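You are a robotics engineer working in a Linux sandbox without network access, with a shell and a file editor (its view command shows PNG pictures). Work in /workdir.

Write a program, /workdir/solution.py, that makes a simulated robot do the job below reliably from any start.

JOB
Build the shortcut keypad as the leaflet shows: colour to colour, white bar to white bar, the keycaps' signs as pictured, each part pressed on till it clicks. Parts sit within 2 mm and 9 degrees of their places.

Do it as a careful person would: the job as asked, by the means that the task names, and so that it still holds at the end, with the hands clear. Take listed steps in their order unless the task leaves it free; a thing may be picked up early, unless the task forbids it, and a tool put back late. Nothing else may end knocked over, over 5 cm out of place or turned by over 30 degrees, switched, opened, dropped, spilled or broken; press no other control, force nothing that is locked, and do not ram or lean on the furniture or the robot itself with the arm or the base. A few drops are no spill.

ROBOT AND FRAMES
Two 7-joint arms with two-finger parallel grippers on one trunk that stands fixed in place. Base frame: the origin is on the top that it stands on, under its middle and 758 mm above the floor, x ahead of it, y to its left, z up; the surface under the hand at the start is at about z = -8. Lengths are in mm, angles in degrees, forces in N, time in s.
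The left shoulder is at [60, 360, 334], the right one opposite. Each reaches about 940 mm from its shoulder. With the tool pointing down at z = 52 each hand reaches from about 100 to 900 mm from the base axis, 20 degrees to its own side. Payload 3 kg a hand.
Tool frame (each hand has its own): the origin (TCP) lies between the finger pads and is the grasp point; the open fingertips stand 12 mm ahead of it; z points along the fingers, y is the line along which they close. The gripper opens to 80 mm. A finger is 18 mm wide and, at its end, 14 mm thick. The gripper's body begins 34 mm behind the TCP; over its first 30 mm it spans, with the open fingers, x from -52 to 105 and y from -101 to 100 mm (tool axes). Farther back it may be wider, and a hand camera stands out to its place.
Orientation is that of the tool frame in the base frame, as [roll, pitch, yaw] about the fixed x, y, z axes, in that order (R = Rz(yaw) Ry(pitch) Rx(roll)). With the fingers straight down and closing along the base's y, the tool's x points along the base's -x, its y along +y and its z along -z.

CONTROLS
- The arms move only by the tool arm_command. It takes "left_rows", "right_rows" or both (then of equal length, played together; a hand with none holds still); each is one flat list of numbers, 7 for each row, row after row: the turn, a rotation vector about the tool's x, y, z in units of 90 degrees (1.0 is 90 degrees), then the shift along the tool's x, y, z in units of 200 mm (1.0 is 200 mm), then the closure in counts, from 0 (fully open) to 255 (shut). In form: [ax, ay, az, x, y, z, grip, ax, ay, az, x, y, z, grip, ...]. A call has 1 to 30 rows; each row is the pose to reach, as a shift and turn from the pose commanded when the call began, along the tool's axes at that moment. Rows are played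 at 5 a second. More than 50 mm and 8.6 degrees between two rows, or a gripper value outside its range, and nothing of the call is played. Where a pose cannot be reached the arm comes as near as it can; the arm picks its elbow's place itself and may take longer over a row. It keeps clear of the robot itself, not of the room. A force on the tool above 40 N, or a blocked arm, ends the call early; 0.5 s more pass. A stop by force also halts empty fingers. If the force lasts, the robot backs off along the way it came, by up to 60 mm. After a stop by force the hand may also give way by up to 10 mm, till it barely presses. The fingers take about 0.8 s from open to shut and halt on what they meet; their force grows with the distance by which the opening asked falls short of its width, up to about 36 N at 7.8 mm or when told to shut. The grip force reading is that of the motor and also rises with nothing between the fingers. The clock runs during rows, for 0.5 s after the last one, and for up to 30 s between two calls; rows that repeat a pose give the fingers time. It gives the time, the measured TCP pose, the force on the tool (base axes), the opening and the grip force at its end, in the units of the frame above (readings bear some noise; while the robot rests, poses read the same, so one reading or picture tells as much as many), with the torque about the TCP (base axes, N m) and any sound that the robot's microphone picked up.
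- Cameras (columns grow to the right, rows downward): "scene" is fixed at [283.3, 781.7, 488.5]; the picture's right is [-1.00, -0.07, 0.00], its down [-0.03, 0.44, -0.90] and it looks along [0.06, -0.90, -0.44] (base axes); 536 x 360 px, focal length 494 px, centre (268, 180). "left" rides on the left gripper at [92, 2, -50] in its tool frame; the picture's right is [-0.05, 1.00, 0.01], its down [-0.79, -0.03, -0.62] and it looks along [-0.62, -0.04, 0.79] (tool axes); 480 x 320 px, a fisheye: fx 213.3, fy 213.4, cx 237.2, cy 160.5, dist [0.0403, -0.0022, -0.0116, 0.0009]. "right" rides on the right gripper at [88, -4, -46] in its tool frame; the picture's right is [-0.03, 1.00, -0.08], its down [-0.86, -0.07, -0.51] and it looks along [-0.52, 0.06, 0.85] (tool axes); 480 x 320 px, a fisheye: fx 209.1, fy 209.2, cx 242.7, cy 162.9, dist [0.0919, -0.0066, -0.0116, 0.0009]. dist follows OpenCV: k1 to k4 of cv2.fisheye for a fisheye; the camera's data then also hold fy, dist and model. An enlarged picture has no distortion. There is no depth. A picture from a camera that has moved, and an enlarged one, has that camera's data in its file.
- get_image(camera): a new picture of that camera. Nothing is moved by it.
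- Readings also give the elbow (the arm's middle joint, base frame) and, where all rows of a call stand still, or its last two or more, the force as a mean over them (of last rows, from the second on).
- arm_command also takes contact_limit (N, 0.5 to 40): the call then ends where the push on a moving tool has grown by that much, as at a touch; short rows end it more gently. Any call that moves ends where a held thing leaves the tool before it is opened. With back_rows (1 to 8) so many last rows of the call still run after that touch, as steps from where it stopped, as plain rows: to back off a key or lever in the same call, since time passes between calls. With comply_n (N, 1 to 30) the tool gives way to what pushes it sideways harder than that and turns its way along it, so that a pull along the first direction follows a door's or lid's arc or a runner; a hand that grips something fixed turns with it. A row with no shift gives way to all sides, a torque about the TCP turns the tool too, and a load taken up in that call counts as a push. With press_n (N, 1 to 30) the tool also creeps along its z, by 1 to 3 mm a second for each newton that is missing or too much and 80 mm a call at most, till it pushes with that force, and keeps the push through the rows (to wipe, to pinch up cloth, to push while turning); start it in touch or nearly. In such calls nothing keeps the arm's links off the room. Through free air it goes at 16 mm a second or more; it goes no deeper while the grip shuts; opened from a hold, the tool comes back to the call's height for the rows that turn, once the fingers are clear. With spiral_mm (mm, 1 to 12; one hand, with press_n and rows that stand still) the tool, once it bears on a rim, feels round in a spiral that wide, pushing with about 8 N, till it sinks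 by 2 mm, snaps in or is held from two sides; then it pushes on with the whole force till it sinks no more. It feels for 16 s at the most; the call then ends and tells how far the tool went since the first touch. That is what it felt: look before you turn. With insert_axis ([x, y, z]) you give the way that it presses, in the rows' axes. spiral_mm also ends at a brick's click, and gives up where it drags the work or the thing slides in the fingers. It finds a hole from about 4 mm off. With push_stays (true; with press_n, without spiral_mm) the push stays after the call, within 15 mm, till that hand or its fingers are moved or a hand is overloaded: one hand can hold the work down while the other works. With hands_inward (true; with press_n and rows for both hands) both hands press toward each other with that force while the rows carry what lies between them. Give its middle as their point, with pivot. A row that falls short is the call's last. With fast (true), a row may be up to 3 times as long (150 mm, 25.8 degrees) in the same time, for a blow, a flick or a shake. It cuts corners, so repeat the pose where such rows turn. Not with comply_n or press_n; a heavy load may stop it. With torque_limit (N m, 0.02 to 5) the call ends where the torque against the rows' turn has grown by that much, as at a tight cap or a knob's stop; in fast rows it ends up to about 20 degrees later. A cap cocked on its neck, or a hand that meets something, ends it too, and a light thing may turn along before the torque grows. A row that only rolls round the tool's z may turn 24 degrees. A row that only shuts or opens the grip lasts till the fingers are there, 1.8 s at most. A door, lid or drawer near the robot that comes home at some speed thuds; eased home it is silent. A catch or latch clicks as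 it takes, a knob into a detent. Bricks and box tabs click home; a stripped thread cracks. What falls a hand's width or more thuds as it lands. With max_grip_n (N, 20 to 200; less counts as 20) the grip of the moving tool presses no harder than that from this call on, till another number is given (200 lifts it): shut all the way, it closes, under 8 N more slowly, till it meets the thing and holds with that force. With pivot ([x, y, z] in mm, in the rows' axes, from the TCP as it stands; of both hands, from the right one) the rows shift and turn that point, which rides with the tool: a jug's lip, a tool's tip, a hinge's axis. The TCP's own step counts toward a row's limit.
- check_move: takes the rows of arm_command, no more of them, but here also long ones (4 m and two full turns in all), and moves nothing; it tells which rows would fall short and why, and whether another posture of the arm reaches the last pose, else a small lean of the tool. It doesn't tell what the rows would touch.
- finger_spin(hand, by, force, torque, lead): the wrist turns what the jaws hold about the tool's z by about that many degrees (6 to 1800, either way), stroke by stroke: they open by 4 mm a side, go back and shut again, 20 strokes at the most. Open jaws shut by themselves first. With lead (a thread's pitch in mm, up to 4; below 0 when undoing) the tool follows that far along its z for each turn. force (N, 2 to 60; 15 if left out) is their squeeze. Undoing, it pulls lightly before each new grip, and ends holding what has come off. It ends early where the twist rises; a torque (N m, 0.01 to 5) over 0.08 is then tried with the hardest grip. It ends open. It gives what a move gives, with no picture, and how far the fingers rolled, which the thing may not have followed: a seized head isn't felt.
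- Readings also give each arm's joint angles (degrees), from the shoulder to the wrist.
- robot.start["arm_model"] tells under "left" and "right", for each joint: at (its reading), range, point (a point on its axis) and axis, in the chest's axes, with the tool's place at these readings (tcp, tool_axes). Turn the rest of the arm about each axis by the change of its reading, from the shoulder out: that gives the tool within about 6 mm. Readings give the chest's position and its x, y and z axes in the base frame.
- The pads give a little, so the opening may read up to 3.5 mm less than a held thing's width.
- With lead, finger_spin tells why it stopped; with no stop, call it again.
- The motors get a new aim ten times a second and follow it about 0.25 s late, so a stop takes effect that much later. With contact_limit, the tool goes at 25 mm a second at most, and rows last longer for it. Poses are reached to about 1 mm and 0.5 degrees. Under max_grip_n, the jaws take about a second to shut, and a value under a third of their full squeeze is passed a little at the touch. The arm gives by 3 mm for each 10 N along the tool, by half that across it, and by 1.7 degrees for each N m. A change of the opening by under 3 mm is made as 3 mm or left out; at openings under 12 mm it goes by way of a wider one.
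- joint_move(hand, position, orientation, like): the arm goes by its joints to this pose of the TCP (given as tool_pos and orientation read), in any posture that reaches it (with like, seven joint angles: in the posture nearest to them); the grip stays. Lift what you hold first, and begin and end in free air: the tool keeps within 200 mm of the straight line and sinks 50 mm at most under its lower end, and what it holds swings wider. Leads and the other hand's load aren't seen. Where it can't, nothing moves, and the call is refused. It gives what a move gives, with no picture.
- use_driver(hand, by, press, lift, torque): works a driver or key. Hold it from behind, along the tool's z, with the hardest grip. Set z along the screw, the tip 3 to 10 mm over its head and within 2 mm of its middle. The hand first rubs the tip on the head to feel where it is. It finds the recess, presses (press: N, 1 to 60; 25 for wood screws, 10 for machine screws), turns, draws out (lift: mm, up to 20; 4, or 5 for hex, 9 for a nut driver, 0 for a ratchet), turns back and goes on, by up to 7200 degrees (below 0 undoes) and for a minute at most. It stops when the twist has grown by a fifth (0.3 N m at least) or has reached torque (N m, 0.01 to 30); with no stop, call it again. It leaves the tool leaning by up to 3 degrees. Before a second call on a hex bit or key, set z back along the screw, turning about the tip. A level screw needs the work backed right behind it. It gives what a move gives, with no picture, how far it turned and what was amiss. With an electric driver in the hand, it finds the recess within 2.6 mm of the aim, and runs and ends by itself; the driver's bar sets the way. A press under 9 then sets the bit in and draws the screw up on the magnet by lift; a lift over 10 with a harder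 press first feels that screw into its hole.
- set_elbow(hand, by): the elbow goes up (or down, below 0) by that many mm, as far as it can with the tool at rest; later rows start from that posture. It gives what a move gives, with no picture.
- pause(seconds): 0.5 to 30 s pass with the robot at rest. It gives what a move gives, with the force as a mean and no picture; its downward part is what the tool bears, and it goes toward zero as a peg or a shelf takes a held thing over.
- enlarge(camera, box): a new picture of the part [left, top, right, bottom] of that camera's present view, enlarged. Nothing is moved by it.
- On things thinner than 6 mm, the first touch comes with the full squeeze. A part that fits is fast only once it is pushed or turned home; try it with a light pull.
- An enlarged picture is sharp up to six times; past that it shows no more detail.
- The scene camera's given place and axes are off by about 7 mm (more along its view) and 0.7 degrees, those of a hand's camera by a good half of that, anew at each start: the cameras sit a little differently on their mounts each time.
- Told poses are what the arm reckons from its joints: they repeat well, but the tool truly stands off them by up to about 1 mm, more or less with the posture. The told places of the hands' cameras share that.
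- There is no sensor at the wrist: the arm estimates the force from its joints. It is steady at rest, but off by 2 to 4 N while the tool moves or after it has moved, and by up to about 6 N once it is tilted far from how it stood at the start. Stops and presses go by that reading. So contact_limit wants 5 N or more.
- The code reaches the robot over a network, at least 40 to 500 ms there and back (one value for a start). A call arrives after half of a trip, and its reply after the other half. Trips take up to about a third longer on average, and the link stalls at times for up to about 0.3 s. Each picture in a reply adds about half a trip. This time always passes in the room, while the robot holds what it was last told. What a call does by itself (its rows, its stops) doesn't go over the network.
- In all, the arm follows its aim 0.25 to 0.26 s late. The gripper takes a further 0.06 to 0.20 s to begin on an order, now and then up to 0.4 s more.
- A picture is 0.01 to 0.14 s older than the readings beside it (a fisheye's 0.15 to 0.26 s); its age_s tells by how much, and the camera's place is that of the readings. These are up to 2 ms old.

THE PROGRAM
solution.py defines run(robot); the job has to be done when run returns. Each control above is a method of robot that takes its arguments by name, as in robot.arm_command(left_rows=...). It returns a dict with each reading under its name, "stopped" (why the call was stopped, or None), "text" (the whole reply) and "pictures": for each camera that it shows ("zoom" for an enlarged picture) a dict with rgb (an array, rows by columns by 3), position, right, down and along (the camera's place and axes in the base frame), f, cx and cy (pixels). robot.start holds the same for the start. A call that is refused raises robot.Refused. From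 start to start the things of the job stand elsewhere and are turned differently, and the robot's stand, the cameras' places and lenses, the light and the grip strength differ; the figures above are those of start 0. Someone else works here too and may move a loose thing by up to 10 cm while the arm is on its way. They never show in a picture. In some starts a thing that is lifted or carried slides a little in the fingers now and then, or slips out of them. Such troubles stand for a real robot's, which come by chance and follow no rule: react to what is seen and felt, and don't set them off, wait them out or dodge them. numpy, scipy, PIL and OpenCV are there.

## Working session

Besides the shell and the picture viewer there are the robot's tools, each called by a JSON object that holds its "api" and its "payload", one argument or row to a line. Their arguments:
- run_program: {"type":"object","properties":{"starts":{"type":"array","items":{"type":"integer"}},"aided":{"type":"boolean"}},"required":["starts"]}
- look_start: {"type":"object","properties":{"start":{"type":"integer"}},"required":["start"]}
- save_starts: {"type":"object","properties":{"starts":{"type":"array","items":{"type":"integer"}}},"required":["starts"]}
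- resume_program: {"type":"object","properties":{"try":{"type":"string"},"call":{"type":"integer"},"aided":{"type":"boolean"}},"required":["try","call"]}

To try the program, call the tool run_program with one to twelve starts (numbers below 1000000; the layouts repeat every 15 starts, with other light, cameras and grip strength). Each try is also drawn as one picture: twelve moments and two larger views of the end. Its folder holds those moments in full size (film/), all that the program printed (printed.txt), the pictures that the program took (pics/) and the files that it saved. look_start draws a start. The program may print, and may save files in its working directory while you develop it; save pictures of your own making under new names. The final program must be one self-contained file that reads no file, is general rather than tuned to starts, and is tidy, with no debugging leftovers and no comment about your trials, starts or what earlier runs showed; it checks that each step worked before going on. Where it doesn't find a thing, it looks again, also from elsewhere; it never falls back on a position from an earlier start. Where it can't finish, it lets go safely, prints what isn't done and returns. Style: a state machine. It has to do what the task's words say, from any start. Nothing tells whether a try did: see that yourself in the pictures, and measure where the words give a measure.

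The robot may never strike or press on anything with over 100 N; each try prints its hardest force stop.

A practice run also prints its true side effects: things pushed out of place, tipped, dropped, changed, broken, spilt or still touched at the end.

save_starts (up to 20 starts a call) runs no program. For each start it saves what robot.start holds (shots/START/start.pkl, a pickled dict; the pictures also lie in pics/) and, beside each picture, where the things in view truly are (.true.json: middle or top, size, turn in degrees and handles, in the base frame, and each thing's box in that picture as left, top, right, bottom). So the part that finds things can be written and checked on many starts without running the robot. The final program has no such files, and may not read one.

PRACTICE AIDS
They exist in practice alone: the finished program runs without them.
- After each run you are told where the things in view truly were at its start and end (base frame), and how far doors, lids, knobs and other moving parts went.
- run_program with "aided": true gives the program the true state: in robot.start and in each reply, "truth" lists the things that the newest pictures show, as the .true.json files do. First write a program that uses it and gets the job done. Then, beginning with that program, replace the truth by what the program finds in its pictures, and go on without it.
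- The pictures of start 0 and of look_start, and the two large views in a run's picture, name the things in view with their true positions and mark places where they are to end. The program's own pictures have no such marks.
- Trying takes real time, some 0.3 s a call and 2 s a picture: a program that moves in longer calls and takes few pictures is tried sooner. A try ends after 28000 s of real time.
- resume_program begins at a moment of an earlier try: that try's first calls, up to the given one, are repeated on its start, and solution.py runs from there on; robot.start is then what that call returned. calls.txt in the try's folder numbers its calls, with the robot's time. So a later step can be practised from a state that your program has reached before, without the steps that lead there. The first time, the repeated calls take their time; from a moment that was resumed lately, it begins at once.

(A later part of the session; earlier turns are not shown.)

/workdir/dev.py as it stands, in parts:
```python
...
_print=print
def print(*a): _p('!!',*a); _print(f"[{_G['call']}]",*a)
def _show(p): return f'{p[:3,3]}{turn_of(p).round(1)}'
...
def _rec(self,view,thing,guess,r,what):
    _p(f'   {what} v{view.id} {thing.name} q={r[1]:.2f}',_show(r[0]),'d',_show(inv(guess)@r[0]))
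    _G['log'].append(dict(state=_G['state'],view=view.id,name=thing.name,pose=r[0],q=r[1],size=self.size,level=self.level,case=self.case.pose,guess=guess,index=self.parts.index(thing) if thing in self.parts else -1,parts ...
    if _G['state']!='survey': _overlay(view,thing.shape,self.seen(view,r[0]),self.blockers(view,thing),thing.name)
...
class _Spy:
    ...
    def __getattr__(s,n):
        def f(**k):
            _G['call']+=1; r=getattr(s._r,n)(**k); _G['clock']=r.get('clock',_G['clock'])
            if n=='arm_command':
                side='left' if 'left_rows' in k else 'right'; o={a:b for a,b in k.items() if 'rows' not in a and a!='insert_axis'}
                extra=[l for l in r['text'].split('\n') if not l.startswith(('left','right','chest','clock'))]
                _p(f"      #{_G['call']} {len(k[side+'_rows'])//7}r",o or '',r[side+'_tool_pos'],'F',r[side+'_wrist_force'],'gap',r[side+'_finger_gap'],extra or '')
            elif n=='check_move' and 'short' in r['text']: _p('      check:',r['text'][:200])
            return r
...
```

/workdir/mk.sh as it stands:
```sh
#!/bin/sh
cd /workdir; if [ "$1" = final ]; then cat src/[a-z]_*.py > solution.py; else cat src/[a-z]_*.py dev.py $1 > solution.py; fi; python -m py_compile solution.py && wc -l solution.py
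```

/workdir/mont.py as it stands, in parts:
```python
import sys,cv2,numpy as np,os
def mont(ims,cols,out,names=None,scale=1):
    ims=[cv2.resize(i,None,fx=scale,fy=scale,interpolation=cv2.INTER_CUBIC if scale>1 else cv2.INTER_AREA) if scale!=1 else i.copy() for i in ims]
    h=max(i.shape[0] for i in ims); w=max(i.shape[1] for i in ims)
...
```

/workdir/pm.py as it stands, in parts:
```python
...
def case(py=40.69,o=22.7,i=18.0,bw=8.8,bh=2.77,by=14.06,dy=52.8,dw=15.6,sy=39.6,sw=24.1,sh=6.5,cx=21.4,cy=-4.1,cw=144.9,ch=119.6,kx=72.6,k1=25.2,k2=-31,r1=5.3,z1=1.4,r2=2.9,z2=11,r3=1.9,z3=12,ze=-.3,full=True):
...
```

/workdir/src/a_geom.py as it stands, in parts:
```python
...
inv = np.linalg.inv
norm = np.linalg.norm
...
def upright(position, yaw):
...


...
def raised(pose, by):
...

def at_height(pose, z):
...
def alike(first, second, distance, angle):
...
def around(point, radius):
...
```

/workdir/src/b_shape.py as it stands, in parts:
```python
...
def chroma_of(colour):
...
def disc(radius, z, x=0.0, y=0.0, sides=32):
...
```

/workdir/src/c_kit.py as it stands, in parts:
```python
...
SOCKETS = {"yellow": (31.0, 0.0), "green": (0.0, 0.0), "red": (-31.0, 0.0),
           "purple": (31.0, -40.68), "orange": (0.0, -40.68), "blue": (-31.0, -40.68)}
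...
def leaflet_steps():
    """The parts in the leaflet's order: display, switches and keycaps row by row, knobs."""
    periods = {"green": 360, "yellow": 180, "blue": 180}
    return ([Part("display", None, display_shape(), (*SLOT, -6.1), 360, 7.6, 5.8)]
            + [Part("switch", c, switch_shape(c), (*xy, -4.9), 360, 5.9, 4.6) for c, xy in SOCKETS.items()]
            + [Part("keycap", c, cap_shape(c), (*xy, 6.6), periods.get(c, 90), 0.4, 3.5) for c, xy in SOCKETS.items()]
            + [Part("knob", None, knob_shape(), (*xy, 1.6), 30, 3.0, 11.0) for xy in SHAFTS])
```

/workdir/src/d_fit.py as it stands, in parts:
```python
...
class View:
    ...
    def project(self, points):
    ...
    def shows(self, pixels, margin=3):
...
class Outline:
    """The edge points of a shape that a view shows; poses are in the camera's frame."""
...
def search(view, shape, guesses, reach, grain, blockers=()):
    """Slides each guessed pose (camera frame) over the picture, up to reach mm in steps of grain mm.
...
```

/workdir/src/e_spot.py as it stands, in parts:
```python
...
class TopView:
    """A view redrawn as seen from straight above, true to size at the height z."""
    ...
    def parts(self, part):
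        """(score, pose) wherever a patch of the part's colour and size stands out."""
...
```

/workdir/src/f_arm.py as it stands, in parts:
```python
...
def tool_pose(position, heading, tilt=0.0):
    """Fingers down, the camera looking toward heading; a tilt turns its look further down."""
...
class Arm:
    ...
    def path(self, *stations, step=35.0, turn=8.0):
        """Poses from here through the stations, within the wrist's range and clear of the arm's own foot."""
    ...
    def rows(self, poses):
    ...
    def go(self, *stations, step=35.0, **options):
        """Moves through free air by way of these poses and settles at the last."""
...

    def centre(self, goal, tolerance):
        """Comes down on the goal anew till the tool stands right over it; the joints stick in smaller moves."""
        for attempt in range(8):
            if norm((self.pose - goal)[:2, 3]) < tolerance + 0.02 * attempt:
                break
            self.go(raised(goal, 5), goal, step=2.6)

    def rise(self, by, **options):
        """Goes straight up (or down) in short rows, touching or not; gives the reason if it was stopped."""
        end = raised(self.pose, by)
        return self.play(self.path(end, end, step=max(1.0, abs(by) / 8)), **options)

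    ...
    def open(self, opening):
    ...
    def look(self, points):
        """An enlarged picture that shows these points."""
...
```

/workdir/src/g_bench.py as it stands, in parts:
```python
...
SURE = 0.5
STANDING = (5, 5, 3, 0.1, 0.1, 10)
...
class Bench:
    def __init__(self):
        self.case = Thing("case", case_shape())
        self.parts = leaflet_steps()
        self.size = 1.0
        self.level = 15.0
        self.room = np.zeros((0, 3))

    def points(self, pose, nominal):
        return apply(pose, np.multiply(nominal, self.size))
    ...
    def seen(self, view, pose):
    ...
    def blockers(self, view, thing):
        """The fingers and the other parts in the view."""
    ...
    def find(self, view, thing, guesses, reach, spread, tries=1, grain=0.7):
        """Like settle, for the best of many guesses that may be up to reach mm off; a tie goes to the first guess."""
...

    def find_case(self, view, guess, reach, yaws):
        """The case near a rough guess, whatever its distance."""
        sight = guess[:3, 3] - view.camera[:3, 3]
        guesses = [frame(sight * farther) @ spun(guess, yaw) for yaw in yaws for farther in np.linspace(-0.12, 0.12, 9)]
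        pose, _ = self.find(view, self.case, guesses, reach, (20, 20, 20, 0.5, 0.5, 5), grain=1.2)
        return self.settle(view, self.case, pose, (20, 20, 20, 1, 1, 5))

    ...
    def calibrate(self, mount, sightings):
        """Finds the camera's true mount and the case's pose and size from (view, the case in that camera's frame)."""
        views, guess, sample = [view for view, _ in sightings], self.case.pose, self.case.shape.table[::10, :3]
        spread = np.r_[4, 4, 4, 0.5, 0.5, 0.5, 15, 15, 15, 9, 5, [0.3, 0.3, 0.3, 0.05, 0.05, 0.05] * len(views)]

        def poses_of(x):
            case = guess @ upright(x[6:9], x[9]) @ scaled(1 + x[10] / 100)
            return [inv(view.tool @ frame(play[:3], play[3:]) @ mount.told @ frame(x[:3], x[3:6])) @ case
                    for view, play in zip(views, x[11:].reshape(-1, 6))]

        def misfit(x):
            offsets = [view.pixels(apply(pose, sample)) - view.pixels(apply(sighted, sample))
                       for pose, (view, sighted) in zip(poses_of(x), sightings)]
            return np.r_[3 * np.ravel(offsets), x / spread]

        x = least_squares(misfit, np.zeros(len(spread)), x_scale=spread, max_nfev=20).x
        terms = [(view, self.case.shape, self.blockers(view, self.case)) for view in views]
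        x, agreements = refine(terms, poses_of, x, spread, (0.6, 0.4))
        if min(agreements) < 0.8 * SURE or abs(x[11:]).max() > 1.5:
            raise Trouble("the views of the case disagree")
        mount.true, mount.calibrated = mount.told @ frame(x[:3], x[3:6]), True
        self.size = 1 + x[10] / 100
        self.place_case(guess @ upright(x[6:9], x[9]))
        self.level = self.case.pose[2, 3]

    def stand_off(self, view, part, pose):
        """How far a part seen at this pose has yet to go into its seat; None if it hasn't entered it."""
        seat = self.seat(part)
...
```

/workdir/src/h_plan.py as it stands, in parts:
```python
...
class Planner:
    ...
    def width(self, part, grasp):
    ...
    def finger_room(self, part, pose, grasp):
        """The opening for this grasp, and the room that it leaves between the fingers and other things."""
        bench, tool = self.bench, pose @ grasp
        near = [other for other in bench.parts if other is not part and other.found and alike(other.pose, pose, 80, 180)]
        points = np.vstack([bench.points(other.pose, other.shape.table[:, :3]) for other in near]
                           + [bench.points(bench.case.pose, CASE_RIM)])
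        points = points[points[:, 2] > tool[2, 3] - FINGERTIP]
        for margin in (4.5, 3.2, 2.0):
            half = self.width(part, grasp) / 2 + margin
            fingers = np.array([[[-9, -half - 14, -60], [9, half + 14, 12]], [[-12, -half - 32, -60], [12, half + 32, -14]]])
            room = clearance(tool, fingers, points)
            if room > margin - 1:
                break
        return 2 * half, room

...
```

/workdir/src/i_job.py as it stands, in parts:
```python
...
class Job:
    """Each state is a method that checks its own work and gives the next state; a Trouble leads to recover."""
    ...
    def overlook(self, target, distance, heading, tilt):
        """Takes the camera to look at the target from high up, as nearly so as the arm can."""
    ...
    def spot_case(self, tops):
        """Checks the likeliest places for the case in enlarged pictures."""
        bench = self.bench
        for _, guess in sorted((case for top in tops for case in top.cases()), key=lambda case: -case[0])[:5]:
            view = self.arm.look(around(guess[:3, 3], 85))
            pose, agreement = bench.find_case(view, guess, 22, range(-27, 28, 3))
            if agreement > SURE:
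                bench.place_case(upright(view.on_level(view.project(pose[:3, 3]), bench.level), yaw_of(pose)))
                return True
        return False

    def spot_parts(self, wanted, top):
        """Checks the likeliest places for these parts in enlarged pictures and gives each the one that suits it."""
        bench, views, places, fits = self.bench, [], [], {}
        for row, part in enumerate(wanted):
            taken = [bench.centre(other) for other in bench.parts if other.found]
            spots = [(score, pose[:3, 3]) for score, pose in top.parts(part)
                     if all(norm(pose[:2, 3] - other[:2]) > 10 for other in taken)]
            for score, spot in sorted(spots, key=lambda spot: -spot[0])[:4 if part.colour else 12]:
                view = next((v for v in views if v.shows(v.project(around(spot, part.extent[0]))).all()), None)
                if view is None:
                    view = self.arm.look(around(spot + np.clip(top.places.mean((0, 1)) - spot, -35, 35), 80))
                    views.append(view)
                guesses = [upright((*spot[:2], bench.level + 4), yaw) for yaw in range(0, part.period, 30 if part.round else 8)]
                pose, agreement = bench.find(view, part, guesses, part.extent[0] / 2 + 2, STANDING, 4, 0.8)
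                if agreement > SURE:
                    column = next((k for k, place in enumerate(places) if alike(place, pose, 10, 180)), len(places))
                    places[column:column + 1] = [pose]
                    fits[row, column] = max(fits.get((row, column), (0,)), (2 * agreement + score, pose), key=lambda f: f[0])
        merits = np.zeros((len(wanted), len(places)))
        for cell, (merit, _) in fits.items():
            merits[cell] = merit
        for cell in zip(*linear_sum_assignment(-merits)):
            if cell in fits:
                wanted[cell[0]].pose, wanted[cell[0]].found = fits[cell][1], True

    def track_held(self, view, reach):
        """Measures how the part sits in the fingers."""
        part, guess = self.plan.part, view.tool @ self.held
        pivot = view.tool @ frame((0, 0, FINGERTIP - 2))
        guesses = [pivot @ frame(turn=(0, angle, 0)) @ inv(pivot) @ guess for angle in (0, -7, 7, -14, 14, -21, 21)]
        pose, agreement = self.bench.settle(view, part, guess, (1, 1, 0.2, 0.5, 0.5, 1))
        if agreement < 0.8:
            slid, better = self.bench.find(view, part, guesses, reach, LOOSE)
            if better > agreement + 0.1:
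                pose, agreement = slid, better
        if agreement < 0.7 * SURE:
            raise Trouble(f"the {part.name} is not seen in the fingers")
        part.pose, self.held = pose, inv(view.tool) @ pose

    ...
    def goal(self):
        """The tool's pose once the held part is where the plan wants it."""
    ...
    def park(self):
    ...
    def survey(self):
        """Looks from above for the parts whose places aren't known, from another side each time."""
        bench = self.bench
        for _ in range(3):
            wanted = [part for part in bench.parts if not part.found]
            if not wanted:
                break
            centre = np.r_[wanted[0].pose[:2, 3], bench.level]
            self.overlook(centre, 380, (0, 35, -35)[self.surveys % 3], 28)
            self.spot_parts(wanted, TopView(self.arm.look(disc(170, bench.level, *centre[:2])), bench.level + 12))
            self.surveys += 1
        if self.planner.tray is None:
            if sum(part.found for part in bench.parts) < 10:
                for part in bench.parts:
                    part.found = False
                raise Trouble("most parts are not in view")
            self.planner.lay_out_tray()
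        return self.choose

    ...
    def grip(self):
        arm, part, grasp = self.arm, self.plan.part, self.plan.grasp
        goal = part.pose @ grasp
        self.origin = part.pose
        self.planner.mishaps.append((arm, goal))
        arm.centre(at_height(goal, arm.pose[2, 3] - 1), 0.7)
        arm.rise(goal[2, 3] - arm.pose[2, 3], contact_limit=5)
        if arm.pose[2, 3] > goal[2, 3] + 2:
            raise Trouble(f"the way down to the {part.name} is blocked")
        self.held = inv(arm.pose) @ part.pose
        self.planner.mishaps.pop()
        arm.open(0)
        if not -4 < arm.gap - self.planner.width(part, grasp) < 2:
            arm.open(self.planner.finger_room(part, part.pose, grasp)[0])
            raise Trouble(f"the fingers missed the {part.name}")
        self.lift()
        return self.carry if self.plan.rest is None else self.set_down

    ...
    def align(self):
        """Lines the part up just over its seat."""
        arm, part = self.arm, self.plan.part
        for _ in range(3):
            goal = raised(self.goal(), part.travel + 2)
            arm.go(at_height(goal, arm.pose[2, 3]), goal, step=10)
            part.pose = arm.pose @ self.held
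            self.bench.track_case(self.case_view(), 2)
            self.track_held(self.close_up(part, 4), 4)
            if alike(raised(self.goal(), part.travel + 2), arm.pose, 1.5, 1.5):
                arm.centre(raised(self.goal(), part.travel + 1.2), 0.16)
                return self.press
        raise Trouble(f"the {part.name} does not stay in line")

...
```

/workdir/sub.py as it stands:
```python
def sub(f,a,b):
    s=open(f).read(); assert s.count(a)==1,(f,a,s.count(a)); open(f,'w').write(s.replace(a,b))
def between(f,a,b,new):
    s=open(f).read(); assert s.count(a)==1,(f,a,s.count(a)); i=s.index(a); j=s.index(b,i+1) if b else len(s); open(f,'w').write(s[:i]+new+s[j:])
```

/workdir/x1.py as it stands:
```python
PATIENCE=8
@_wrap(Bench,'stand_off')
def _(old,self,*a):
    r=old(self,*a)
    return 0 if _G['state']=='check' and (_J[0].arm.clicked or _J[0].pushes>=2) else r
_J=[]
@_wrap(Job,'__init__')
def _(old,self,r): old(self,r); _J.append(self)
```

```bash
cd /workdir && python - <<'EOF'
from sub import *
between('src/f_arm.py','    def centre(self','    def rise(','''    def centre(self, goal, tolerance):
        """Brings the tool right over the goal by little hops, as the motors ignore smaller moves."""
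        for _ in range(4):
            if norm((self.pose - goal)[:2, 3]) < tolerance:
                break
            over = at_height(goal, self.pose[2, 3])
            self.go(raised(over, 1), over)

''')
sub('src/i_job.py','arm.centre(at_height(goal, arm.pose[2, 3] - 1), 0.7)','arm.centre(goal, 0.5)')
sub('src/i_job.py','arm.centre(raised(self.goal(), part.travel + 1.2), 0.16)','arm.centre(self.goal(), 0.15)')
s=open('src/i_job.py').read().replace('part.travel + 2)','part.travel + 1.6)'); open('src/i_job.py','w').write(s)
sub('src/h_plan.py','''            half = self.width(part, grasp) / 2 + margin
            fingers = np.array([[[-9, -half - 14, -60], [9, half + 14, 12]], [[-12, -half - 32, -60], [12, half + 32, -14]]])
''','''            half = shut + margin
            fingers = np.array([[[-9, shut, -60], [9, half + 14, 12]], [[-9, -half - 14, -60], [9, -shut, 12]],
                                [[-12, -half - 32, -60], [12, half + 32, -14]]])
''')
sub('src/h_plan.py','''        bench, tool = self.bench, pose @ grasp
        near =''','''        bench, tool, shut = self.bench, pose @ grasp, self.width(part, grasp) / 2
        near =''')
sub('src/c_kit.py','360, 5.9, 4.6)','360, 6.6, 4.6)')
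between('src/i_job.py','    def spot_parts(','    def track_held(','''    def spot_parts(self, wanted, top):
        """Checks the likeliest places for these parts in enlarged pictures; gives (part, merit, pose)."""
        bench, views, sightings = self.bench, [], []
        for part in wanted:
            spots = [(score, pose[:3, 3]) for score, pose in top.parts(part)]
            for score, spot in sorted(spots, key=lambda spot: -spot[0])[:4 if part.colour else 12]:
                view = next((v for v in views if v.shows(v.project(around(spot, part.extent[0]))).all()), None)
                if view is None:
                    view = self.arm.look(around(spot + np.clip(top.places.mean((0, 1)) - spot, -35, 35), 80))
                    views.append(view)
                guesses = [upright((*spot[:2], bench.level + 4), yaw) for yaw in range(0, part.period, 30 if part.round else 8)]
                pose, agreement = bench.find(view, part, guesses, part.extent[0] / 2 + 2, STANDING, 4, 0.8)
                merit = agreement - bench.off_colour(view, part, pose)
                if merit > 0.8 * SURE:
                    sightings.append((part, merit + score / 2, pose))
        return sightings

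''')
between('src/i_job.py','''        bench = self.bench
        for _ in range(3):
            wanted''','        if self.planner.tray is None','''        bench, sightings = self.bench, []
        lost = [part for part in bench.parts if not part.found]
        for _ in range(3):
            wanted = [part for part in lost if not part.found]
            if not wanted:
                break
            centre = np.r_[wanted[0].pose[:2, 3], bench.level]
            self.overlook(centre, 380, (0, 35, -35)[self.surveys % 3], 28)
            top = TopView(self.arm.look(disc(170, bench.level, *centre[:2])), bench.level + 12)
            sightings += self.spot_parts(wanted, top)
            bench.share_out(lost, sightings)
            self.surveys += 1
''')
sub('src/g_bench.py','''    def find_case(self''','''    def off_colour(self, view, part, pose):
        """What it costs the fit that the hue at this pose is not that of the part's socket."""
        if not part.colour:
            return 0
        chroma = Outline(view, part.shape, self.seen(view, pose), self.blockers(view, part)).chroma(part.colour)
        wanted = self.paints[part.colour]
        return (norm(chroma - wanted * np.clip(chroma @ wanted / (wanted @ wanted), 0.4, 2)) / 0.6) ** 2

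    def share_out(self, parts, sightings):
        """Gives each of the parts a place of its own from the sightings, (part, merit, pose), where there is one."""
        taken = [other.pose for other in self.parts if other.found and other not in parts]
        places, merits, poses = [], np.zeros((len(parts), len(sightings))), {}
        for part, merit, pose in sorted(sightings, key=lambda sighting: sighting[1]):
            if not any(alike(pose, other, 10, 180) for other in taken):
                column = next((k for k, place in enumerate(places) if alike(place, pose, 10, 180)), len(places))
                places[column:column + 1] = [pose]
                merits[parts.index(part), column], poses[part, column] = merit, pose
        columns = dict(zip(*linear_sum_assignment(-merits)))
        for row, part in enumerate(parts):
            part.found = (part, columns.get(row)) in poses
            part.pose = poses.get((part, columns.get(row)), part.pose)

    def find_case(self''')
sub('src/g_bench.py','''        self.room = np.zeros((0, 3))
''','''        self.room = np.zeros((0, 3))
        self.paints = {colour: chroma_of(colour) for colour in SOCKETS}
''')
sub('src/g_bench.py','''        self.level = self.case.pose[2, 3]
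''','''        self.level = self.case.pose[2, 3]
        outlines = [Outline(view, shape, pose, blockers) for (view, shape, blockers), pose in zip(terms, poses_of(x))]
        self.paints = {colour: np.median([outline.chroma(colour) for outline in outlines], axis=0) for colour in SOCKETS}
''')
sub('dev.py',"""'d',_show(inv(guess)@r[0]))""","""'d',_show(inv(guess)@r[0]),f'hue {self.off_colour(view,thing,r[0]):.2f}' if getattr(thing,'colour',0) else '')""")
sub('dev.py',"""extra=[l for l in r['text'].split('\\n') if not l.startswith(('left','right','chest','clock'))]""","""extra=[l[:110] for l in r['text'].split('\\n') if not l.startswith(('left','right','chest','clock','stops so'))]""")
EOF
./mk.sh x1.py
```

```text
1526 solution.py
```

{"api": "run_program", "payload": {
  "starts": [17,15]
}}

```text
start 17: the program ran to its end; ended at 645 s after 470 calls; force stops 2, the hardest at 59 N; side effects: none; picture: runs/018_start17/film.png
truly, at the start (base frame, mm): keypad case middle [318.0, 139.0, 8.0], turned 113.0 degrees; red key switch middle [266.0, -127.0, 23.0], turned 80.0 degrees; red keycap middle [347.0, -78.0, 21.0], turned -24.0 degrees; green key switch middle [348.0, -38.0, 23.0], turned 23.0 degrees; green keycap middle [240.0, -27.0, 21.0], turned 101.0 degrees; yellow key switch middle [285.0, 1.0, 23.0], turned 1.0 degrees; yellow keycap middle [288.0, -159.0, 21.0], turned -83.0 degrees; blue key switch middle [241.0, 17.0, 23.0], turned 83.0 degrees; blue keycap middle [250.0, -71.0, 21.0], turned 130.0 degrees; orange key switch middle [348.0, 5.0, 23.0], turned -41.0 degrees; orange keycap middle [230.0, -125.0, 21.0], turned -90.0 degrees; purple key switch middle [285.0, -50.0, 23.0], turned -157.0 degrees; purple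 keycap middle [297.0, -94.0, 21.0], turned 147.0 degrees; volume knob middle [325.0, -134.0, 23.0], turned -13.0 degrees; volume knob middle [231.0, -161.0, 23.0], turned -87.0 degrees; display middle [332.0, -177.0, 22.0], turned 86.0 degrees
truly, at the end (base frame, mm): keypad case middle [318.0, 139.0, 8.0], turned 113.0 degrees; red keycap middle [334.0, 91.0, 24.0], turned 23.0 degrees; green keycap middle [322.0, 119.0, 24.0], turned 113.0 degrees; yellow keycap middle [311.0, 147.0, 24.0], turned -67.0 degrees; blue keycap middle [371.0, 106.0, 24.0], turned 113.0 degrees; orange keycap middle [359.0, 134.0, 24.0], turned -67.0 degrees; purple keycap middle [347.0, 162.0, 24.0], turned -67.0 degrees; volume knob middle [272.0, 174.0, 22.0], turned -17.0 degrees; volume knob middle [323.0, 196.0, 22.0], turned 53.0 degrees; display middle [287.0, 104.0, 13.0], turned 113.0 degrees; keypad leaflet middle [588.0, 61.0, 118.0], turned -90.0 degrees; keypad parts board middle [286.0, -89.0, 7.0], turned -94.0 degrees; laptop lid middle [354.0, 450.0, 8.0], turned to -0.0 degrees (shut 0.0, open 110.0); laptop middle [354.0, 450.0, -1.0], turned -90.0 degrees; eraser middle [580.0, 351.0, 3.0], turned -91.0 degrees
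truly, parts that move: laptop lid turns from 0 (shut) to 110 (open) degrees: -0 at the start, -0 to -0 on the way, -0 at the end
[470] The keypad is built.
['calibrate', 'survey'] pics 143 real 483

start 15: the program ran to its end; ended at 82 s after 59 calls; force stops 0; side effects: none; picture: runs/018_start15/film.png
truly, at the start (base frame, mm): keypad case middle [241.0, 143.0, 8.0], turned -107.0 degrees; red key switch middle [150.0, -74.0, 23.0], turned -109.0 degrees; red keycap middle [281.0, -14.0, 21.0], turned -119.0 degrees; green key switch middle [193.0, -131.0, 23.0], turned 162.0 degrees; green keycap middle [155.0, -26.0, 21.0], turned -110.0 degrees; yellow key switch middle [260.0, -55.0, 23.0], turned 73.0 degrees; yellow keycap middle [202.0, -90.0, 21.0], turned -6.0 degrees; blue key switch middle [132.0, -131.0, 23.0], turned 36.0 degrees; blue keycap middle [236.0, -111.0, 21.0], turned -83.0 degrees; orange key switch middle [168.0, 9.0, 23.0], turned 7.0 degrees; orange keycap middle [206.0, -48.0, 21.0], turned -53.0 degrees; purple key switch middle [223.0, -13.0, 23.0], turned 19.0 degrees; purple keycap middle [251.0, -152.0, 21.0], turned -170.0 degrees; volume knob middle [132.0, -166.0, 23.0], turned 83.0 degrees; volume knob middle [176.0, -199.0, 23.0], turned -13.0 degrees; display middle [242.0, -206.0, 22.0], turned 84.0 degrees
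truly, at the end (base frame, mm): keypad case middle [241.0, 143.0, 8.0], turned -107.0 degrees; red key switch middle [150.0, -74.0, 23.0], turned -109.0 degrees; red keycap middle [281.0, -14.0, 21.0], turned -119.0 degrees; green key switch middle [193.0, -131.0, 23.0], turned 162.0 degrees; green keycap middle [155.0, -26.0, 21.0], turned -110.0 degrees; yellow key switch middle [260.0, -55.0, 23.0], turned 73.0 degrees; yellow keycap middle [202.0, -90.0, 21.0], turned -6.0 degrees; blue key switch middle [132.0, -131.0, 23.0], turned 36.0 degrees; blue keycap middle [236.0, -111.0, 21.0], turned -83.0 degrees; orange key switch middle [168.0, 9.0, 23.0], turned 7.0 degrees; orange keycap middle [206.0, -48.0, 21.0], turned -53.0 degrees; purple key switch middle [223.0, -13.0, 23.0], turned 19.0 degrees; purple keycap middle [251.0, -152.0, 21.0], turned -170.0 degrees; volume knob middle [132.0, -166.0, 23.0], turned 83.0 degrees; volume knob middle [176.0, -199.0, 23.0], turned -13.0 degrees; display middle [242.0, -206.0, 22.0], turned 84.0 degrees
[56] Setback in approach: the arm fell short of its pose
[59] Not fitted: display, yellow switch, green switch, red switch, purple switch, orange switch, blue switch, yellow keycap, green keycap, red keycap, purple keycap, orange keycap, blue keycap, knob, knob
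['calibrate', 'survey'] pics 23 real 57
```

```bash
cd /workdir && grep -E "CENTRE 0.15|STAND|stopped|spiral|!!" runs/018_start17/log.txt | sed -e 's/  */ /g' | cut -c1-200; awk '/== prepare.*knob/{c++} c==1' runs/018_start17/log.txt | sed -e 's/  */ /g'| cut -c1-170; echo; grep -v "find v" runs/018_start15/log.txt | grep -v PART | tail -32 | cut -c1-220; python mont.py v/a.jpg 3 0.8 $(ls runs/018_start17/o*knob* | head -5) $(ls runs/018_start17/o*check_case* | tail -1)
```

```text
 CENTRE 0.15 [287.52 101.89 25.41] calls 4 first [0.28 0.41] left [-0.22 -0.09]
 STAND display -0.17 [0.71 0.07 0.56][-0. 0. -0.]
 CENTRE 0.15 [311.37 146.67 25.62] calls 4 first [0.33 0.23] left [0.63 0.43]
 STAND yellow switch -0.18 [-0.02 0.62 0.42][-0. 0. -0.1]
 CENTRE 0.15 [322.93 118.7 25.38] calls 4 first [-0.43 -0.5 ] left [ 0.17 -0.3 ]
 #130 6r {'press_n': 28} [322.4, 118.9, 23.7] F [-0.6, 0.3, 2.3] gap 13.6 ['heard: snap', 'stopped in row 6 (left hand): the force on the tool passed its limit at 59 N (the readings are from after the
 STAND green switch -0.11 [-0.15 -0.09 -0.25][-0. 0. -0.1]
 CENTRE 0.15 [334.11 90.97 26.26] calls 4 first [0.59 0.13] left [-0.61 -0.07]
 STAND red switch -0.01 [-0.22 0.03 -0.21][-0. 0. -0.]
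 CENTRE 0.15 [345.86 162.15 25.64] calls 4 first [0.84 0.15] left [-0.36 -0.05]
 STAND purple switch -0.06 [ 0.03 -0.17 0.11][0. 0. 0.4]
 CENTRE 0.15 [358.29 135.33 25.49] calls 4 first [-0.09 0.37] left [-0.09 -0.23]
 STAND orange switch -0.12 [ 0.03 -0.02 -0.09][-0. 0. -0.1]
 CENTRE 0.15 [370.11 107.86 25.49] calls 4 first [-0.11 -0.56] left [ 0.39 -0.26]
 STAND blue switch -0.05 [-0.05 0.11 -0.09][-0. 0. -0.1]
 #259 10r {'contact_limit': 5} [288.5, -159.7, 27.3] F [1.5, 0.1, 2.5] gap 24.7 ['stopped in row 10 (left hand): the force on the tool changed by as much as was asked; the commanded pose now l']
 CENTRE 0.15 [310.07 147.09 30.12] calls 4 first [ 0.13 -0.19] left [0.43 0.31]
 STAND yellow keycap 0.03 [ 0.14 -0.42 0.4 ][ 0. -0. -0.1]
 CENTRE 0.15 [322.37 117.27 31.42] calls 4 first [-0.17 -0.57] left [ 0.53 -0.47]
 STAND green keycap 0.26 [0.8 0.04 0.94][-0. 0. -0.]
 CENTRE 0.15 [334.29 90.27 30.83] calls 4 first [0.31 0.03] left [-0.29 0.03]
 STAND red keycap 0.25 [0.51 0.13 0.69][ 0. 0. -0.1]
 CENTRE 0.15 [347.58 160.75 30.43] calls 4 first [0.62 0.05] left [0.42 0.05]
 #361 6r {'press_n': 20, 'spiral_mm': 2} [347.2, 159.8, 31.0] F [-1.5, 0.7, 4.5] gap 16.0 ['the left tool went since the first touch: [-0.8, -0.8, -3.3]', 'heard: snap', 'stopped in row 6 (left hand):
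 STAND purple keycap 0.12 [-0.06 0.16 0.25][ 0. 0. -0.2]
 CENTRE 0.15 [360.05 132.56 31.47] calls 1 first [ 0.55 -0.16] left [0.05 0.14]
 STAND orange keycap 0.18 [0.7 0.13 0.77][ 0. 0. -0.1]
 CENTRE 0.15 [371.76 104.91 32.3 ] calls 1 first [-0.76 0.19] left [-0.06 0.09]
 STAND blue keycap 0.05 [0.05 0.14 0.1 ][ 0. 0. -0.2]
 CENTRE 0.15 [273.32 173.09 29.21] calls 1 first [ 0.18 -0.09] left [-0.02 0.11]
 #436 6r {'press_n': 28} [272.4, 174.2, 30.1] F [2.2, -0.2, 2.7] gap 18.4 ['heard: snap', 'stopped in row 2 (left hand): the force on the tool passed its limit at 46 N (the readings are from after the
 STAND knob 0.84 [ 0.08 -0.35 1.15][ 0. 0. -0.]
 CENTRE 0.15 [323.98 195.52 29.33] calls 4 first [0.82 0.68] left [-0.18 0.18]
 STAND knob 0.84 [0. 0.37 1.17][ 0. 0. -0.]
!! The keypad is built.
== prepare call 415 t=567 real=422 left knob
 PLAN cost 0.0 left yaw 240 rest None twist -13 radius 561 hand 91 fingers [28.94 99. ]
== approach call 417 t=567 real=423 left knob
 #418 12r [298.7, -178.2, 96.6] F [1.0, 0.8, -0.3] gap 28.6 
 find v128 knob q=0.85 [ 325.07 -134.31 15.32][-0. 0. -0.] d [ 0.18 0.49 -0.85][-0. 0. -0.] 
 #420 4r [325.5, -133.7, 48.0] F [-0.2, -0.3, -0.5] gap 28.6 
 find v129 knob q=0.89 [ 324.74 -134.51 15.53][-0.1 0. -0. ] d [-0.34 -0.2 0.22][-0. 0. 0.] 
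== grip call 421 t=574 real=426 left knob
 #422 3r [325.1, -135.1, 48.2] F [0.7, -0.3, 0.0] gap 28.6 
 #423 3r [324.8, -134.8, 48.0] F [-0.9, 0.2, 0.5] gap 28.6 
 CENTRE 0.5 [ 324.74 -134.5 30.47] calls 2 first [0.76 0.8 ] left [ 0.06 -0.3 ]
 #424 10r {'contact_limit': 5} [324.6, -134.5, 30.4] F [0.1, -0.7, 2.1] gap 28.6 
 #425 2r [324.4, -134.5, 30.3] F [0.1, -0.5, 2.2] gap 18.5 
 #426 4r [324.2, -134.5, 56.7] F [0.3, -0.7, -1.4] gap 18.5 
== carry call 426 t=583 real=430 left knob
 #427 12r [271.7, 172.8, 50.8] F [1.0, -0.9, 1.1] gap 18.4 
 find v130 case q=0.90 [323.69 117.2 11.67][ -0. -0. 112.9] d [-0.08 -0.64 -0.01][-0. -0. 0.1] 
 settle v131 knob q=0.25 [272.18 172.36 36.12][-0.2 -0.6 -6.7] d [ 0.27 -0.36 0.01][-0.1 -0.2 -0. ] 
 find v131 knob q=0.94 [271.62 172.74 35.02][-0.2 0.2 -6.7] d [-0.34 -0.05 -1.08][-0.2 0.5 0. ] 
== align call 429 t=586 real=434 left knob
 #430 3r [273.5, 173.0, 41.7] F [0.0, -0.1, 0.4] gap 18.4 
 find v132 case q=0.87 [323.63 117.23 11.67][ -0. -0. 112.9] d [ 0.05 0.05 -0.01][-0. -0. -0.] 
 settle v133 knob q=0.94 [273.49 173.25 25.91][-0.2 0.1 -7.2] d [-0.06 0.06 -0.02][ 0. -0.1 -0. ] 
 #433 3r [273.3, 173.2, 42.1] F [1.0, -0.3, 1.1] gap 18.4 
 CENTRE 0.15 [273.32 173.09 29.21] calls 1 first [ 0.18 -0.09] left [-0.02 0.11]
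== press call 433 t=591 real=438 left knob
 #434 6r [273.2, 173.4, 36.4] F [-0.6, -1.0, 1.3] gap 18.4 
 #435 9r [273.2, 173.7, 31.2] F [1.1, -1.1, 6.0] gap 18.4 
 #436 6r {'press_n': 28} [272.4, 174.2, 30.1] F [2.2, -0.2, 2.7] gap 18.4 ['heard: snap', 'stopped in row 2 (left hand): the force on the tool passed its limit at 46 N (t
 #437 2r [272.4, 174.3, 30.1] F [1.7, -0.4, 2.8] gap 18.4 
 #438 2r [272.3, 174.1, 31.1] F [0.9, -0.7, -0.1] gap 28.4 
 #439 4r [272.2, 174.6, 56.3] F [0.3, 0.2, -0.6] gap 28.4 
== check call 439 t=600 real=447 left knob
 find v134 case q=0.90 [323.31 118.18 11.67][ 0. -0. 112.9] d [ 1. -0.08 -0.01][-0. -0. -0.] 
 settle v135 knob q=0.47 [274.3 175.97 15.18][ -0. -0. 112.9] d [ 1.14 -1.98 1.94][-0. 0. -0.] 
 settle v135 knob q=0.79 [273.22 174.36 14.39][ 0. 0. 112.9] d [ 0.08 -0.35 0.35][ 0. 0. -0.] 
 settle v135 knob q=0.79 [273.22 174.37 14.39][ 0. 0. 112.9] d [ 0.08 -0.36 -0.44][ 0. 0. -0.] 
 settle v135 knob q=0.47 [272.73 174.16 15.49][ 0. 0. 112.9] d [ 0.08 0.17 -0.15][ 0. -0. 0.] 
 settle v135 knob q=0.37 [272.99 174.45 15.89][ 0. 0. 112.9] d [ 0.25 -0.18 -0.55][ 0. -0. 0.] 
 settle v135 knob q=0.27 [273.53 175.09 17.59][ 0. -0. 112.9] d [ 0.63 -0.92 0.35][ 0. -0. -0.] 
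 settle v135 knob q=0.28 [273.24 174.78 18.36][ -0. 0. 112.9] d [ 0.45 -0.53 0.32][-0. 0. -0.] 
 settle v135 knob q=0.24 [273.33 174.85 20.23][ 0. -0. 112.9] d [ 0.49 -0.65 1.39][ 0. -0. 0.] 
 settle v135 knob q=0.24 [273.35 174.88 20.28][ 0. -0. 112.9] d [ 0.5 -0.68 0.64][-0. -0. -0.] 
 settle v135 knob q=0.20 [273.34 174.87 21.6 ][ 0. 0. 112.9] d [ 0.5 -0.66 1.17][ 0. -0. -0.] 
 settle v135 knob q=0.18 [273.13 174.62 22.14][ -0. 0. 112.9] d [ 0.35 -0.38 0.9 ][ 0. 0. -0.] 
 settle v135 knob q=0.20 [273.26 174.81 22.59][ -0. 0. 112.9] d [ 0.48 -0.57 0.55][-0. 0. -0.] 
 settle v135 knob q=0.15 [273.17 174.53 23. ][ 0. -0. 112.9] d [ 0.26 -0.37 0.17][ 0. -0. 0.] 
 settle v135 knob q=0.18 [273.3 174.82 24.41][ 0. -0. 112.9] d [ 0.47 -0.61 0.78][-0. -0. -0.] 
 STAND knob 0.84 [ 0.08 -0.35 1.15][ 0. 0. -0.]

      check: left hand would fall short: row 4 (row 4: the arm would meet the robot's body; short by 4.0 mm and 21.0 degrees; another posture of the arm reaches the last pose)
      check: left hand would fall short: row 3 (row 3: the arm would meet the robot's body; short by 21.0 mm and 11.0 degrees; another posture of the arm reaches the last pose)
      check: left hand would fall short: row 3 (row 3: the arm would meet the robot's body; short by 17.0 mm and 10.0 degrees; another posture of the arm reaches the last pose)
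      check: left hand would fall short: row 3 (row 3: the arm would meet the robot's body; short by 8.0 mm and 5.0 degrees; no clear posture reaches the last pose from here; it does with the tool turned by [13.0,
      #28 18r  [250.0, 172.6, 95.4] F [-0.9, -0.4, -1.4] gap 80.2 
   settle v9 case q=0.86 [253.14 168.49  14.83][   0.    -0.3 -107.2] d [ 0. -0. -0.][ 0. -0.  0.] 
      #31 11r  [267.7, 136.1, 88.0] F [-2.9, -1.8, -1.8] gap 80.2 
   settle v10 case q=1.00 [249.53 165.08  17.79][   0.    -0.1 -107.2] d [-0. -0. -0.][ 0. -0.  0.] 
      #34 11r  [258.1, 160.5, 86.3] F [-0.8, -1.5, 0.0] gap 80.2 
   settle v11 case q=1.00 [246.17 163.09  15.74][   0.1   -0.  -107.2] d [-0.  0. -0.][0. 0. 0.] 
      #37 9r  [259.9, 167.1, 103.5] F [1.3, -1.1, -0.1] gap 80.2 
   settle v12 case q=1.00 [247.56 159.74  16.9 ][   0.     0.1 -107.2] d [-0.  0. -0.][-0.  0.  0.] 
   CAL 4 [0.34 2.44 3.36][ 0.1  0.  -0.2] 1.0228223585098168 11.173032788296307
== survey call 38 t=56 real=39 left 
      #40 14r  [242.7, -141.4, 305.4] F [-2.9, -0.9, -0.6] gap 80.2 
== prepare call 51 t=61 real=50 left display
   PLAN cost 0.0 left yaw 0 rest None twist -69 radius 595 hand 71 fingers [50.37  7.78]
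      check: left hand would fall short: row 4 (row 4: the arm would meet the other arm; short by 57.0 mm and 288.0 degrees; another posture of the arm reaches the last pose)
== prepare call 52 t=61 real=52 left display
   PLAN cost 1.0 left yaw 0 rest None twist -159 radius 595 hand 86 fingers [28.75 19.69]
      check: left hand would fall short: row 4, 5, 6 (row 4: the arm would meet the other arm; short by 43.0 mm and 260.0 degrees; another posture of the arm reaches the last pose)
== prepare call 53 t=61 real=53 left display
   PLAN cost 1.0 left yaw 0 rest None twist 21 radius 595 hand 86 fingers [28.75 19.69]
== approach call 55 t=61 real=53 left display
      #56 16r  [238.7, -214.1, 176.4] F [-1.5, -2.6, 0.4] gap 29.3 
!! Setback in approach: the arm fell short of its pose
== recover call 56 t=77 real=55 left display
      #57 2r  [238.7, -214.0, 176.6] F [-1.5, -2.6, 0.5] gap 29.3 
== finish call 57 t=78 real=55 left display
      #58 2r  [238.7, -214.0, 176.6] F [-1.6, -2.6, 0.5] gap 29.3 
      #59 9r  [207.0, -32.1, 234.4] F [-0.4, -0.5, -2.0] gap 29.3 
!! Not fitted: display, yellow switch, green switch, red switch, purple switch, orange switch, blue switch, yellow keycap, green keycap, red keycap, purple keycap, orange keycap, blue keycap, knob, knob
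```

```bash
cd /workdir && grep -B5 "CENTRE 0.15" runs/018_start17/log.txt | grep -E "#|CENTRE" | sed -e 's/  */ /g' -e 's/F \[.*//' | head -30 | tr '\n' ' ' | sed 's/\] #/]\n#/g'; echo; sed -n 54,60p runs/018_start15/calls.txt | cut -c1-300; ls runs/018_start15/film; python - <<'EOF'
import pickle
s=pickle.load(open('shots/0/start.pkl','rb')); print(s['arm_model'])
EOF
```

```text
 #66 3r [287.7, 102.0, 33.0]   #67 3r [287.7, 102.0, 33.0]   #68 3r [287.3, 102.0, 33.0]   #69 3r [287.3, 101.8, 33.0]   CENTRE 0.15 [287.52 101.89 25.41] calls 4 first [0.28 0.41] left [-0.22 -0.09]  #96 3r [311.8, 146.8, 32.1]   #97 3r [311.0, 146.4, 32.5]   #98 3r [311.0, 146.5, 32.5]   #99 3r [312.0, 147.1, 32.4]   CENTRE 0.15 [311.37 146.67 25.62] calls 4 first [0.33 0.23] left [0.63 0.43]  #124 3r [322.7, 118.5, 31.8]   #125 3r [322.8, 119.5, 31.8]   #126 3r [322.9, 118.4, 31.9]   #127 3r [323.1, 118.4, 31.9]   CENTRE 0.15 [322.93 118.7 25.38] calls 4 first [-0.43 -0.5 ] left [ 0.17 -0.3 ]  #152 3r [334.3, 90.3, 32.7]   #153 3r [334.4, 91.5, 33.1]   #154 3r [333.7, 90.7, 32.9]   #155 3r [333.5, 90.9, 32.9]   CENTRE 0.15 [334.11 90.97 26.26] calls 4 first [0.59 0.13] left [-0.61 -0.07]  #180 3r [345.4, 161.9, 32.3]   #181 3r [346.4, 162.1, 32.2]   #182 3r [345.5, 162.1, 31.8]   #183 3r [345.5, 162.1, 32.3]   CENTRE 0.15 [345.86 162.15 25.64] calls 4 first [0.84 0.15] left [-0.36 -0.05]  #207 3r [358.6, 135.6, 31.6]   #208 3r [358.2, 135.1, 32.0]   #209 3r [358.2, 135.1, 32.1]   #210 3r [358.2, 135.1, 32.0]   CENTRE 0.15 [358.29 135.33 25.49] calls 4 first [-0.09 0.37] left [-0.09 -0.23] 
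54 72.0 s check_move
55 72.3 s check_move
56 76.7 s arm_command
57 77.9 s arm_command
58 79.2 s arm_command
59 81.8 s arm_command
00_0s.png
01_8s.png
02_14s.png
03_25s.png
04_38s.png
05_45s.png
06_53s.png
07_61s.png
08_66s.png
09_77s.png
10_82s.png
11_82s.png
{'left': {'at': [17.16, 0.82, 4.94, 116.57, -0.09, 62.62, 22.17], 'range': [[-164.0, 164.0], [-99.0, 99.0], [-164.0, 164.0], [6.0, 174.0], [-164.0, 164.0], [-33.0, 179.0], [-209.0, 119.0]], 'point': [[60.0, 360.0, 0.0], [60.0, 360.0, 0.0], [64.3, 358.7, 316.0], [140.7, 327.6, 314.8], [491.8, 184.9, 211.5], [491.8, 184.9, 211.5], [573.3, 151.8, 104.5]], 'axis': [[0.0, 0.0, -1.0], [0.2951, 0.9555, 0.0], [-0.0136, 0.0042, -0.9999], [0.3763, 0.9265, -0.0012], [-0.8225, 0.3346, 0.4598], [0.377, 0.9262, 0.0002], [-0.0001, -0.0002, 1.0]], 'slides': [False, False, False, False, False, False, False], 'tcp': [573.3, 151.8, 4.5], 'tool_axes': [[-1.0, -0.0005, -0.0001], [-0.0005, 1.0, 0.0002], [0.0001, 0.0002, -1.0]]}, 'right': {'at': [-0.39, -25.25, 2.39, 153.85, 1.3, 51.36, 0.88], 'range': [[-164.0, 164.0], [-99.0, 99.0], [-164.0, 164.0], [6.0, 174.0], [-164.0, 164.0], [-33.0, 179.0], [-209.0, 119.0]], 'point': [[60.0, -360.0, 0.0], [60.0, -360.0, 0.0], [-74.8, -359.1, 285.8], [-0.2, -356.2, 321.0], [351.2, -348.4, 145.8], [351.2, -348.4, 145.8], [439.2, -346.9, 38.8]], 'axis': [[0.0, 0.0, 1.0], [0.0068, 1.0, 0.0], [-0.4265, 0.0029, 0.9045], [-0.0309, 0.9994, -0.0178], [0.7812, 0.0131, -0.6241], [-0.0168, 0.9999, -0.0001], [0.0004, -0.0001, -1.0]], 'slides': [False, False, False, False, False, False, False], 'tcp': [439.3, -346.9, -61.2], 'tool_axes': [[-1.0, -0.0014, -0.0004], [-0.0014, 1.0, -0.0001], [0.0004, -0.0001, -1.0]]}}
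```

View /workdir/runs/018_start15/film.png

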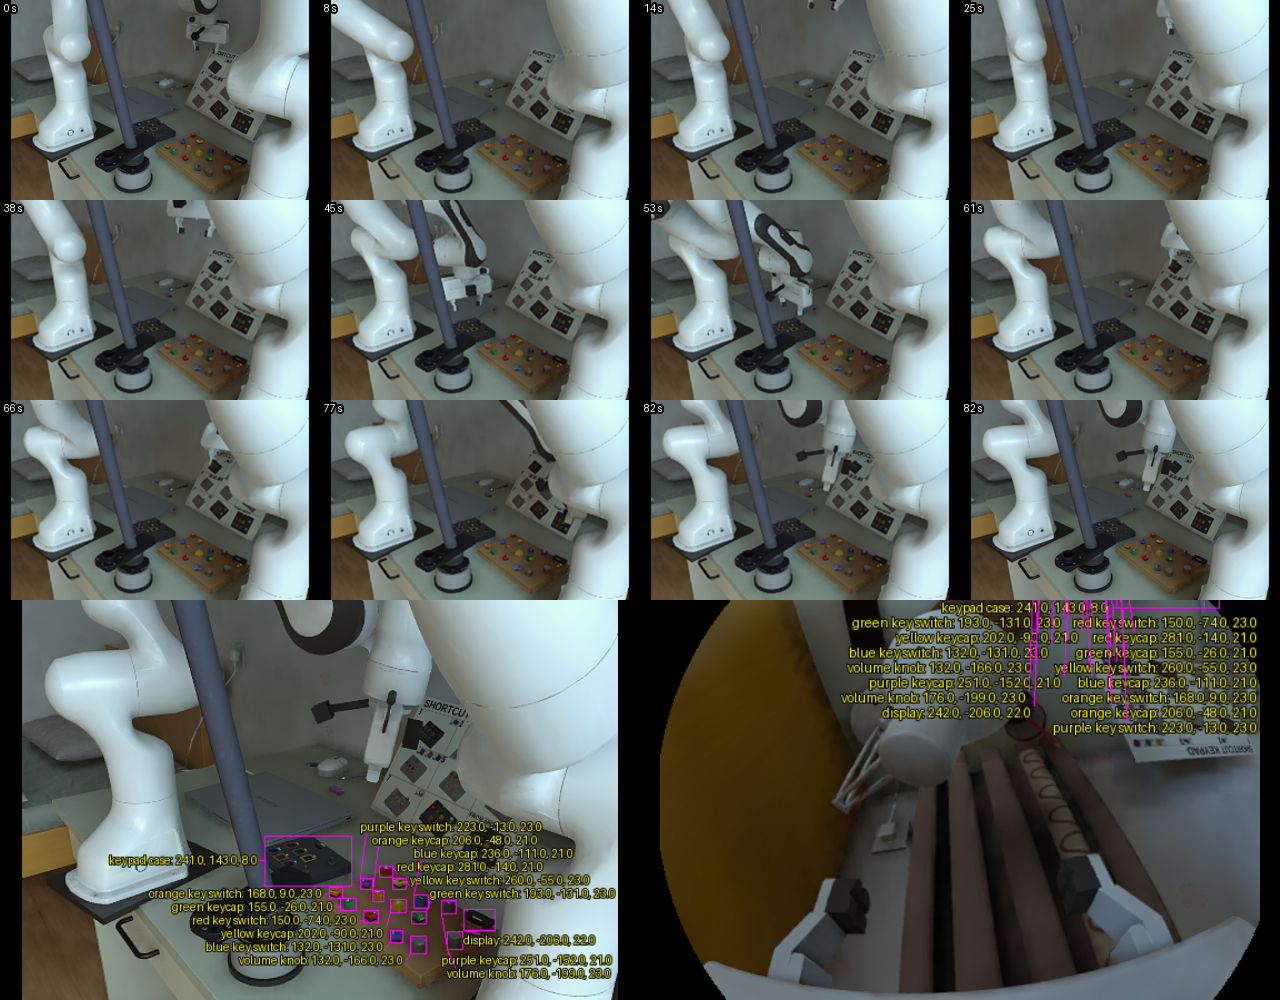

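```bash
cd /workdir && cat > x2.py <<'EOF'
import re
def run(robot):
    J=Job(robot); J.park(); arm,other=J.arms
    other.go(upright((*other.shoulder,0),0)@tool_pose((150,0,700),0)); _print(other.reading['right_joint angles'],other.reading['right_elbow'])
    for z in (30,300):
      for y in (150,80,0,-80,-150,-200,-250,-320):
        arm.go(tool_pose((300,max(y,-150),400),0)); s=''
        for hd in (-180,-135,-90,-45,0,45,90):
            pre=arm.path(tool_pose((330,y,z),hd),step=150,turn=60); xs=np.arange(315,20,-15)
            t=robot.check_move(**arm.rows(pre+[tool_pose((x,y,z),hd) for x in xs]))['text']
            m=re.search(r'short: row (\d+).*?: (.*?);',t)
            if m: k=int(m[1])-1-len(pre); s+=f'{hd}:{xs[k]+15 if k>=0 else 999}{m[2].split()[-1][:4]} '
            else: s+=f'{hd}:ok '
        _print(z,y,s)
    arm.go(tool_pose((300,100,400),0))
    arm.go(tool_pose((320,120,120),-60)); R=arm.pose[:3,:3]; p0=arm.pose[:3,3].copy()
    def mv(*ds,r=0):
        arm.reading=robot.arm_command(left_rows=[float(v) for d in ds for v in (r/90,0,r/90,*(R.T@np.array(d,float)/200),0)]); return (arm.pose[:3,3]-p0).round(1)
    def show(t,L): _print(t,' '.join(f'{a:.1f},{b:.1f},{c:.1f}|' for a,b,c in L))
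    for h in (1,2):
        show(f'hop{h} x',[mv((d,0,h),(d,0,0),(d,0,0)) for d in (0,.2,.2,.2,-.2,-.2,-.2,.4,-.4)])
    show('side',[mv((d+2,0,0),(d,0,0),(d,0,0)) for d in (0,.2,.2,.2,-.2,-.2,-.2,.4,-.4)])
    show('turn',[(mv((0,0,0),r=1),mv((d,0,0),r=-1))[1] for d in (0,.2,.2,.2,-.2,-.2,-.2,.4,-.4)])
EOF
./mk.sh x2.py
```

```text
1541 solution.py
```

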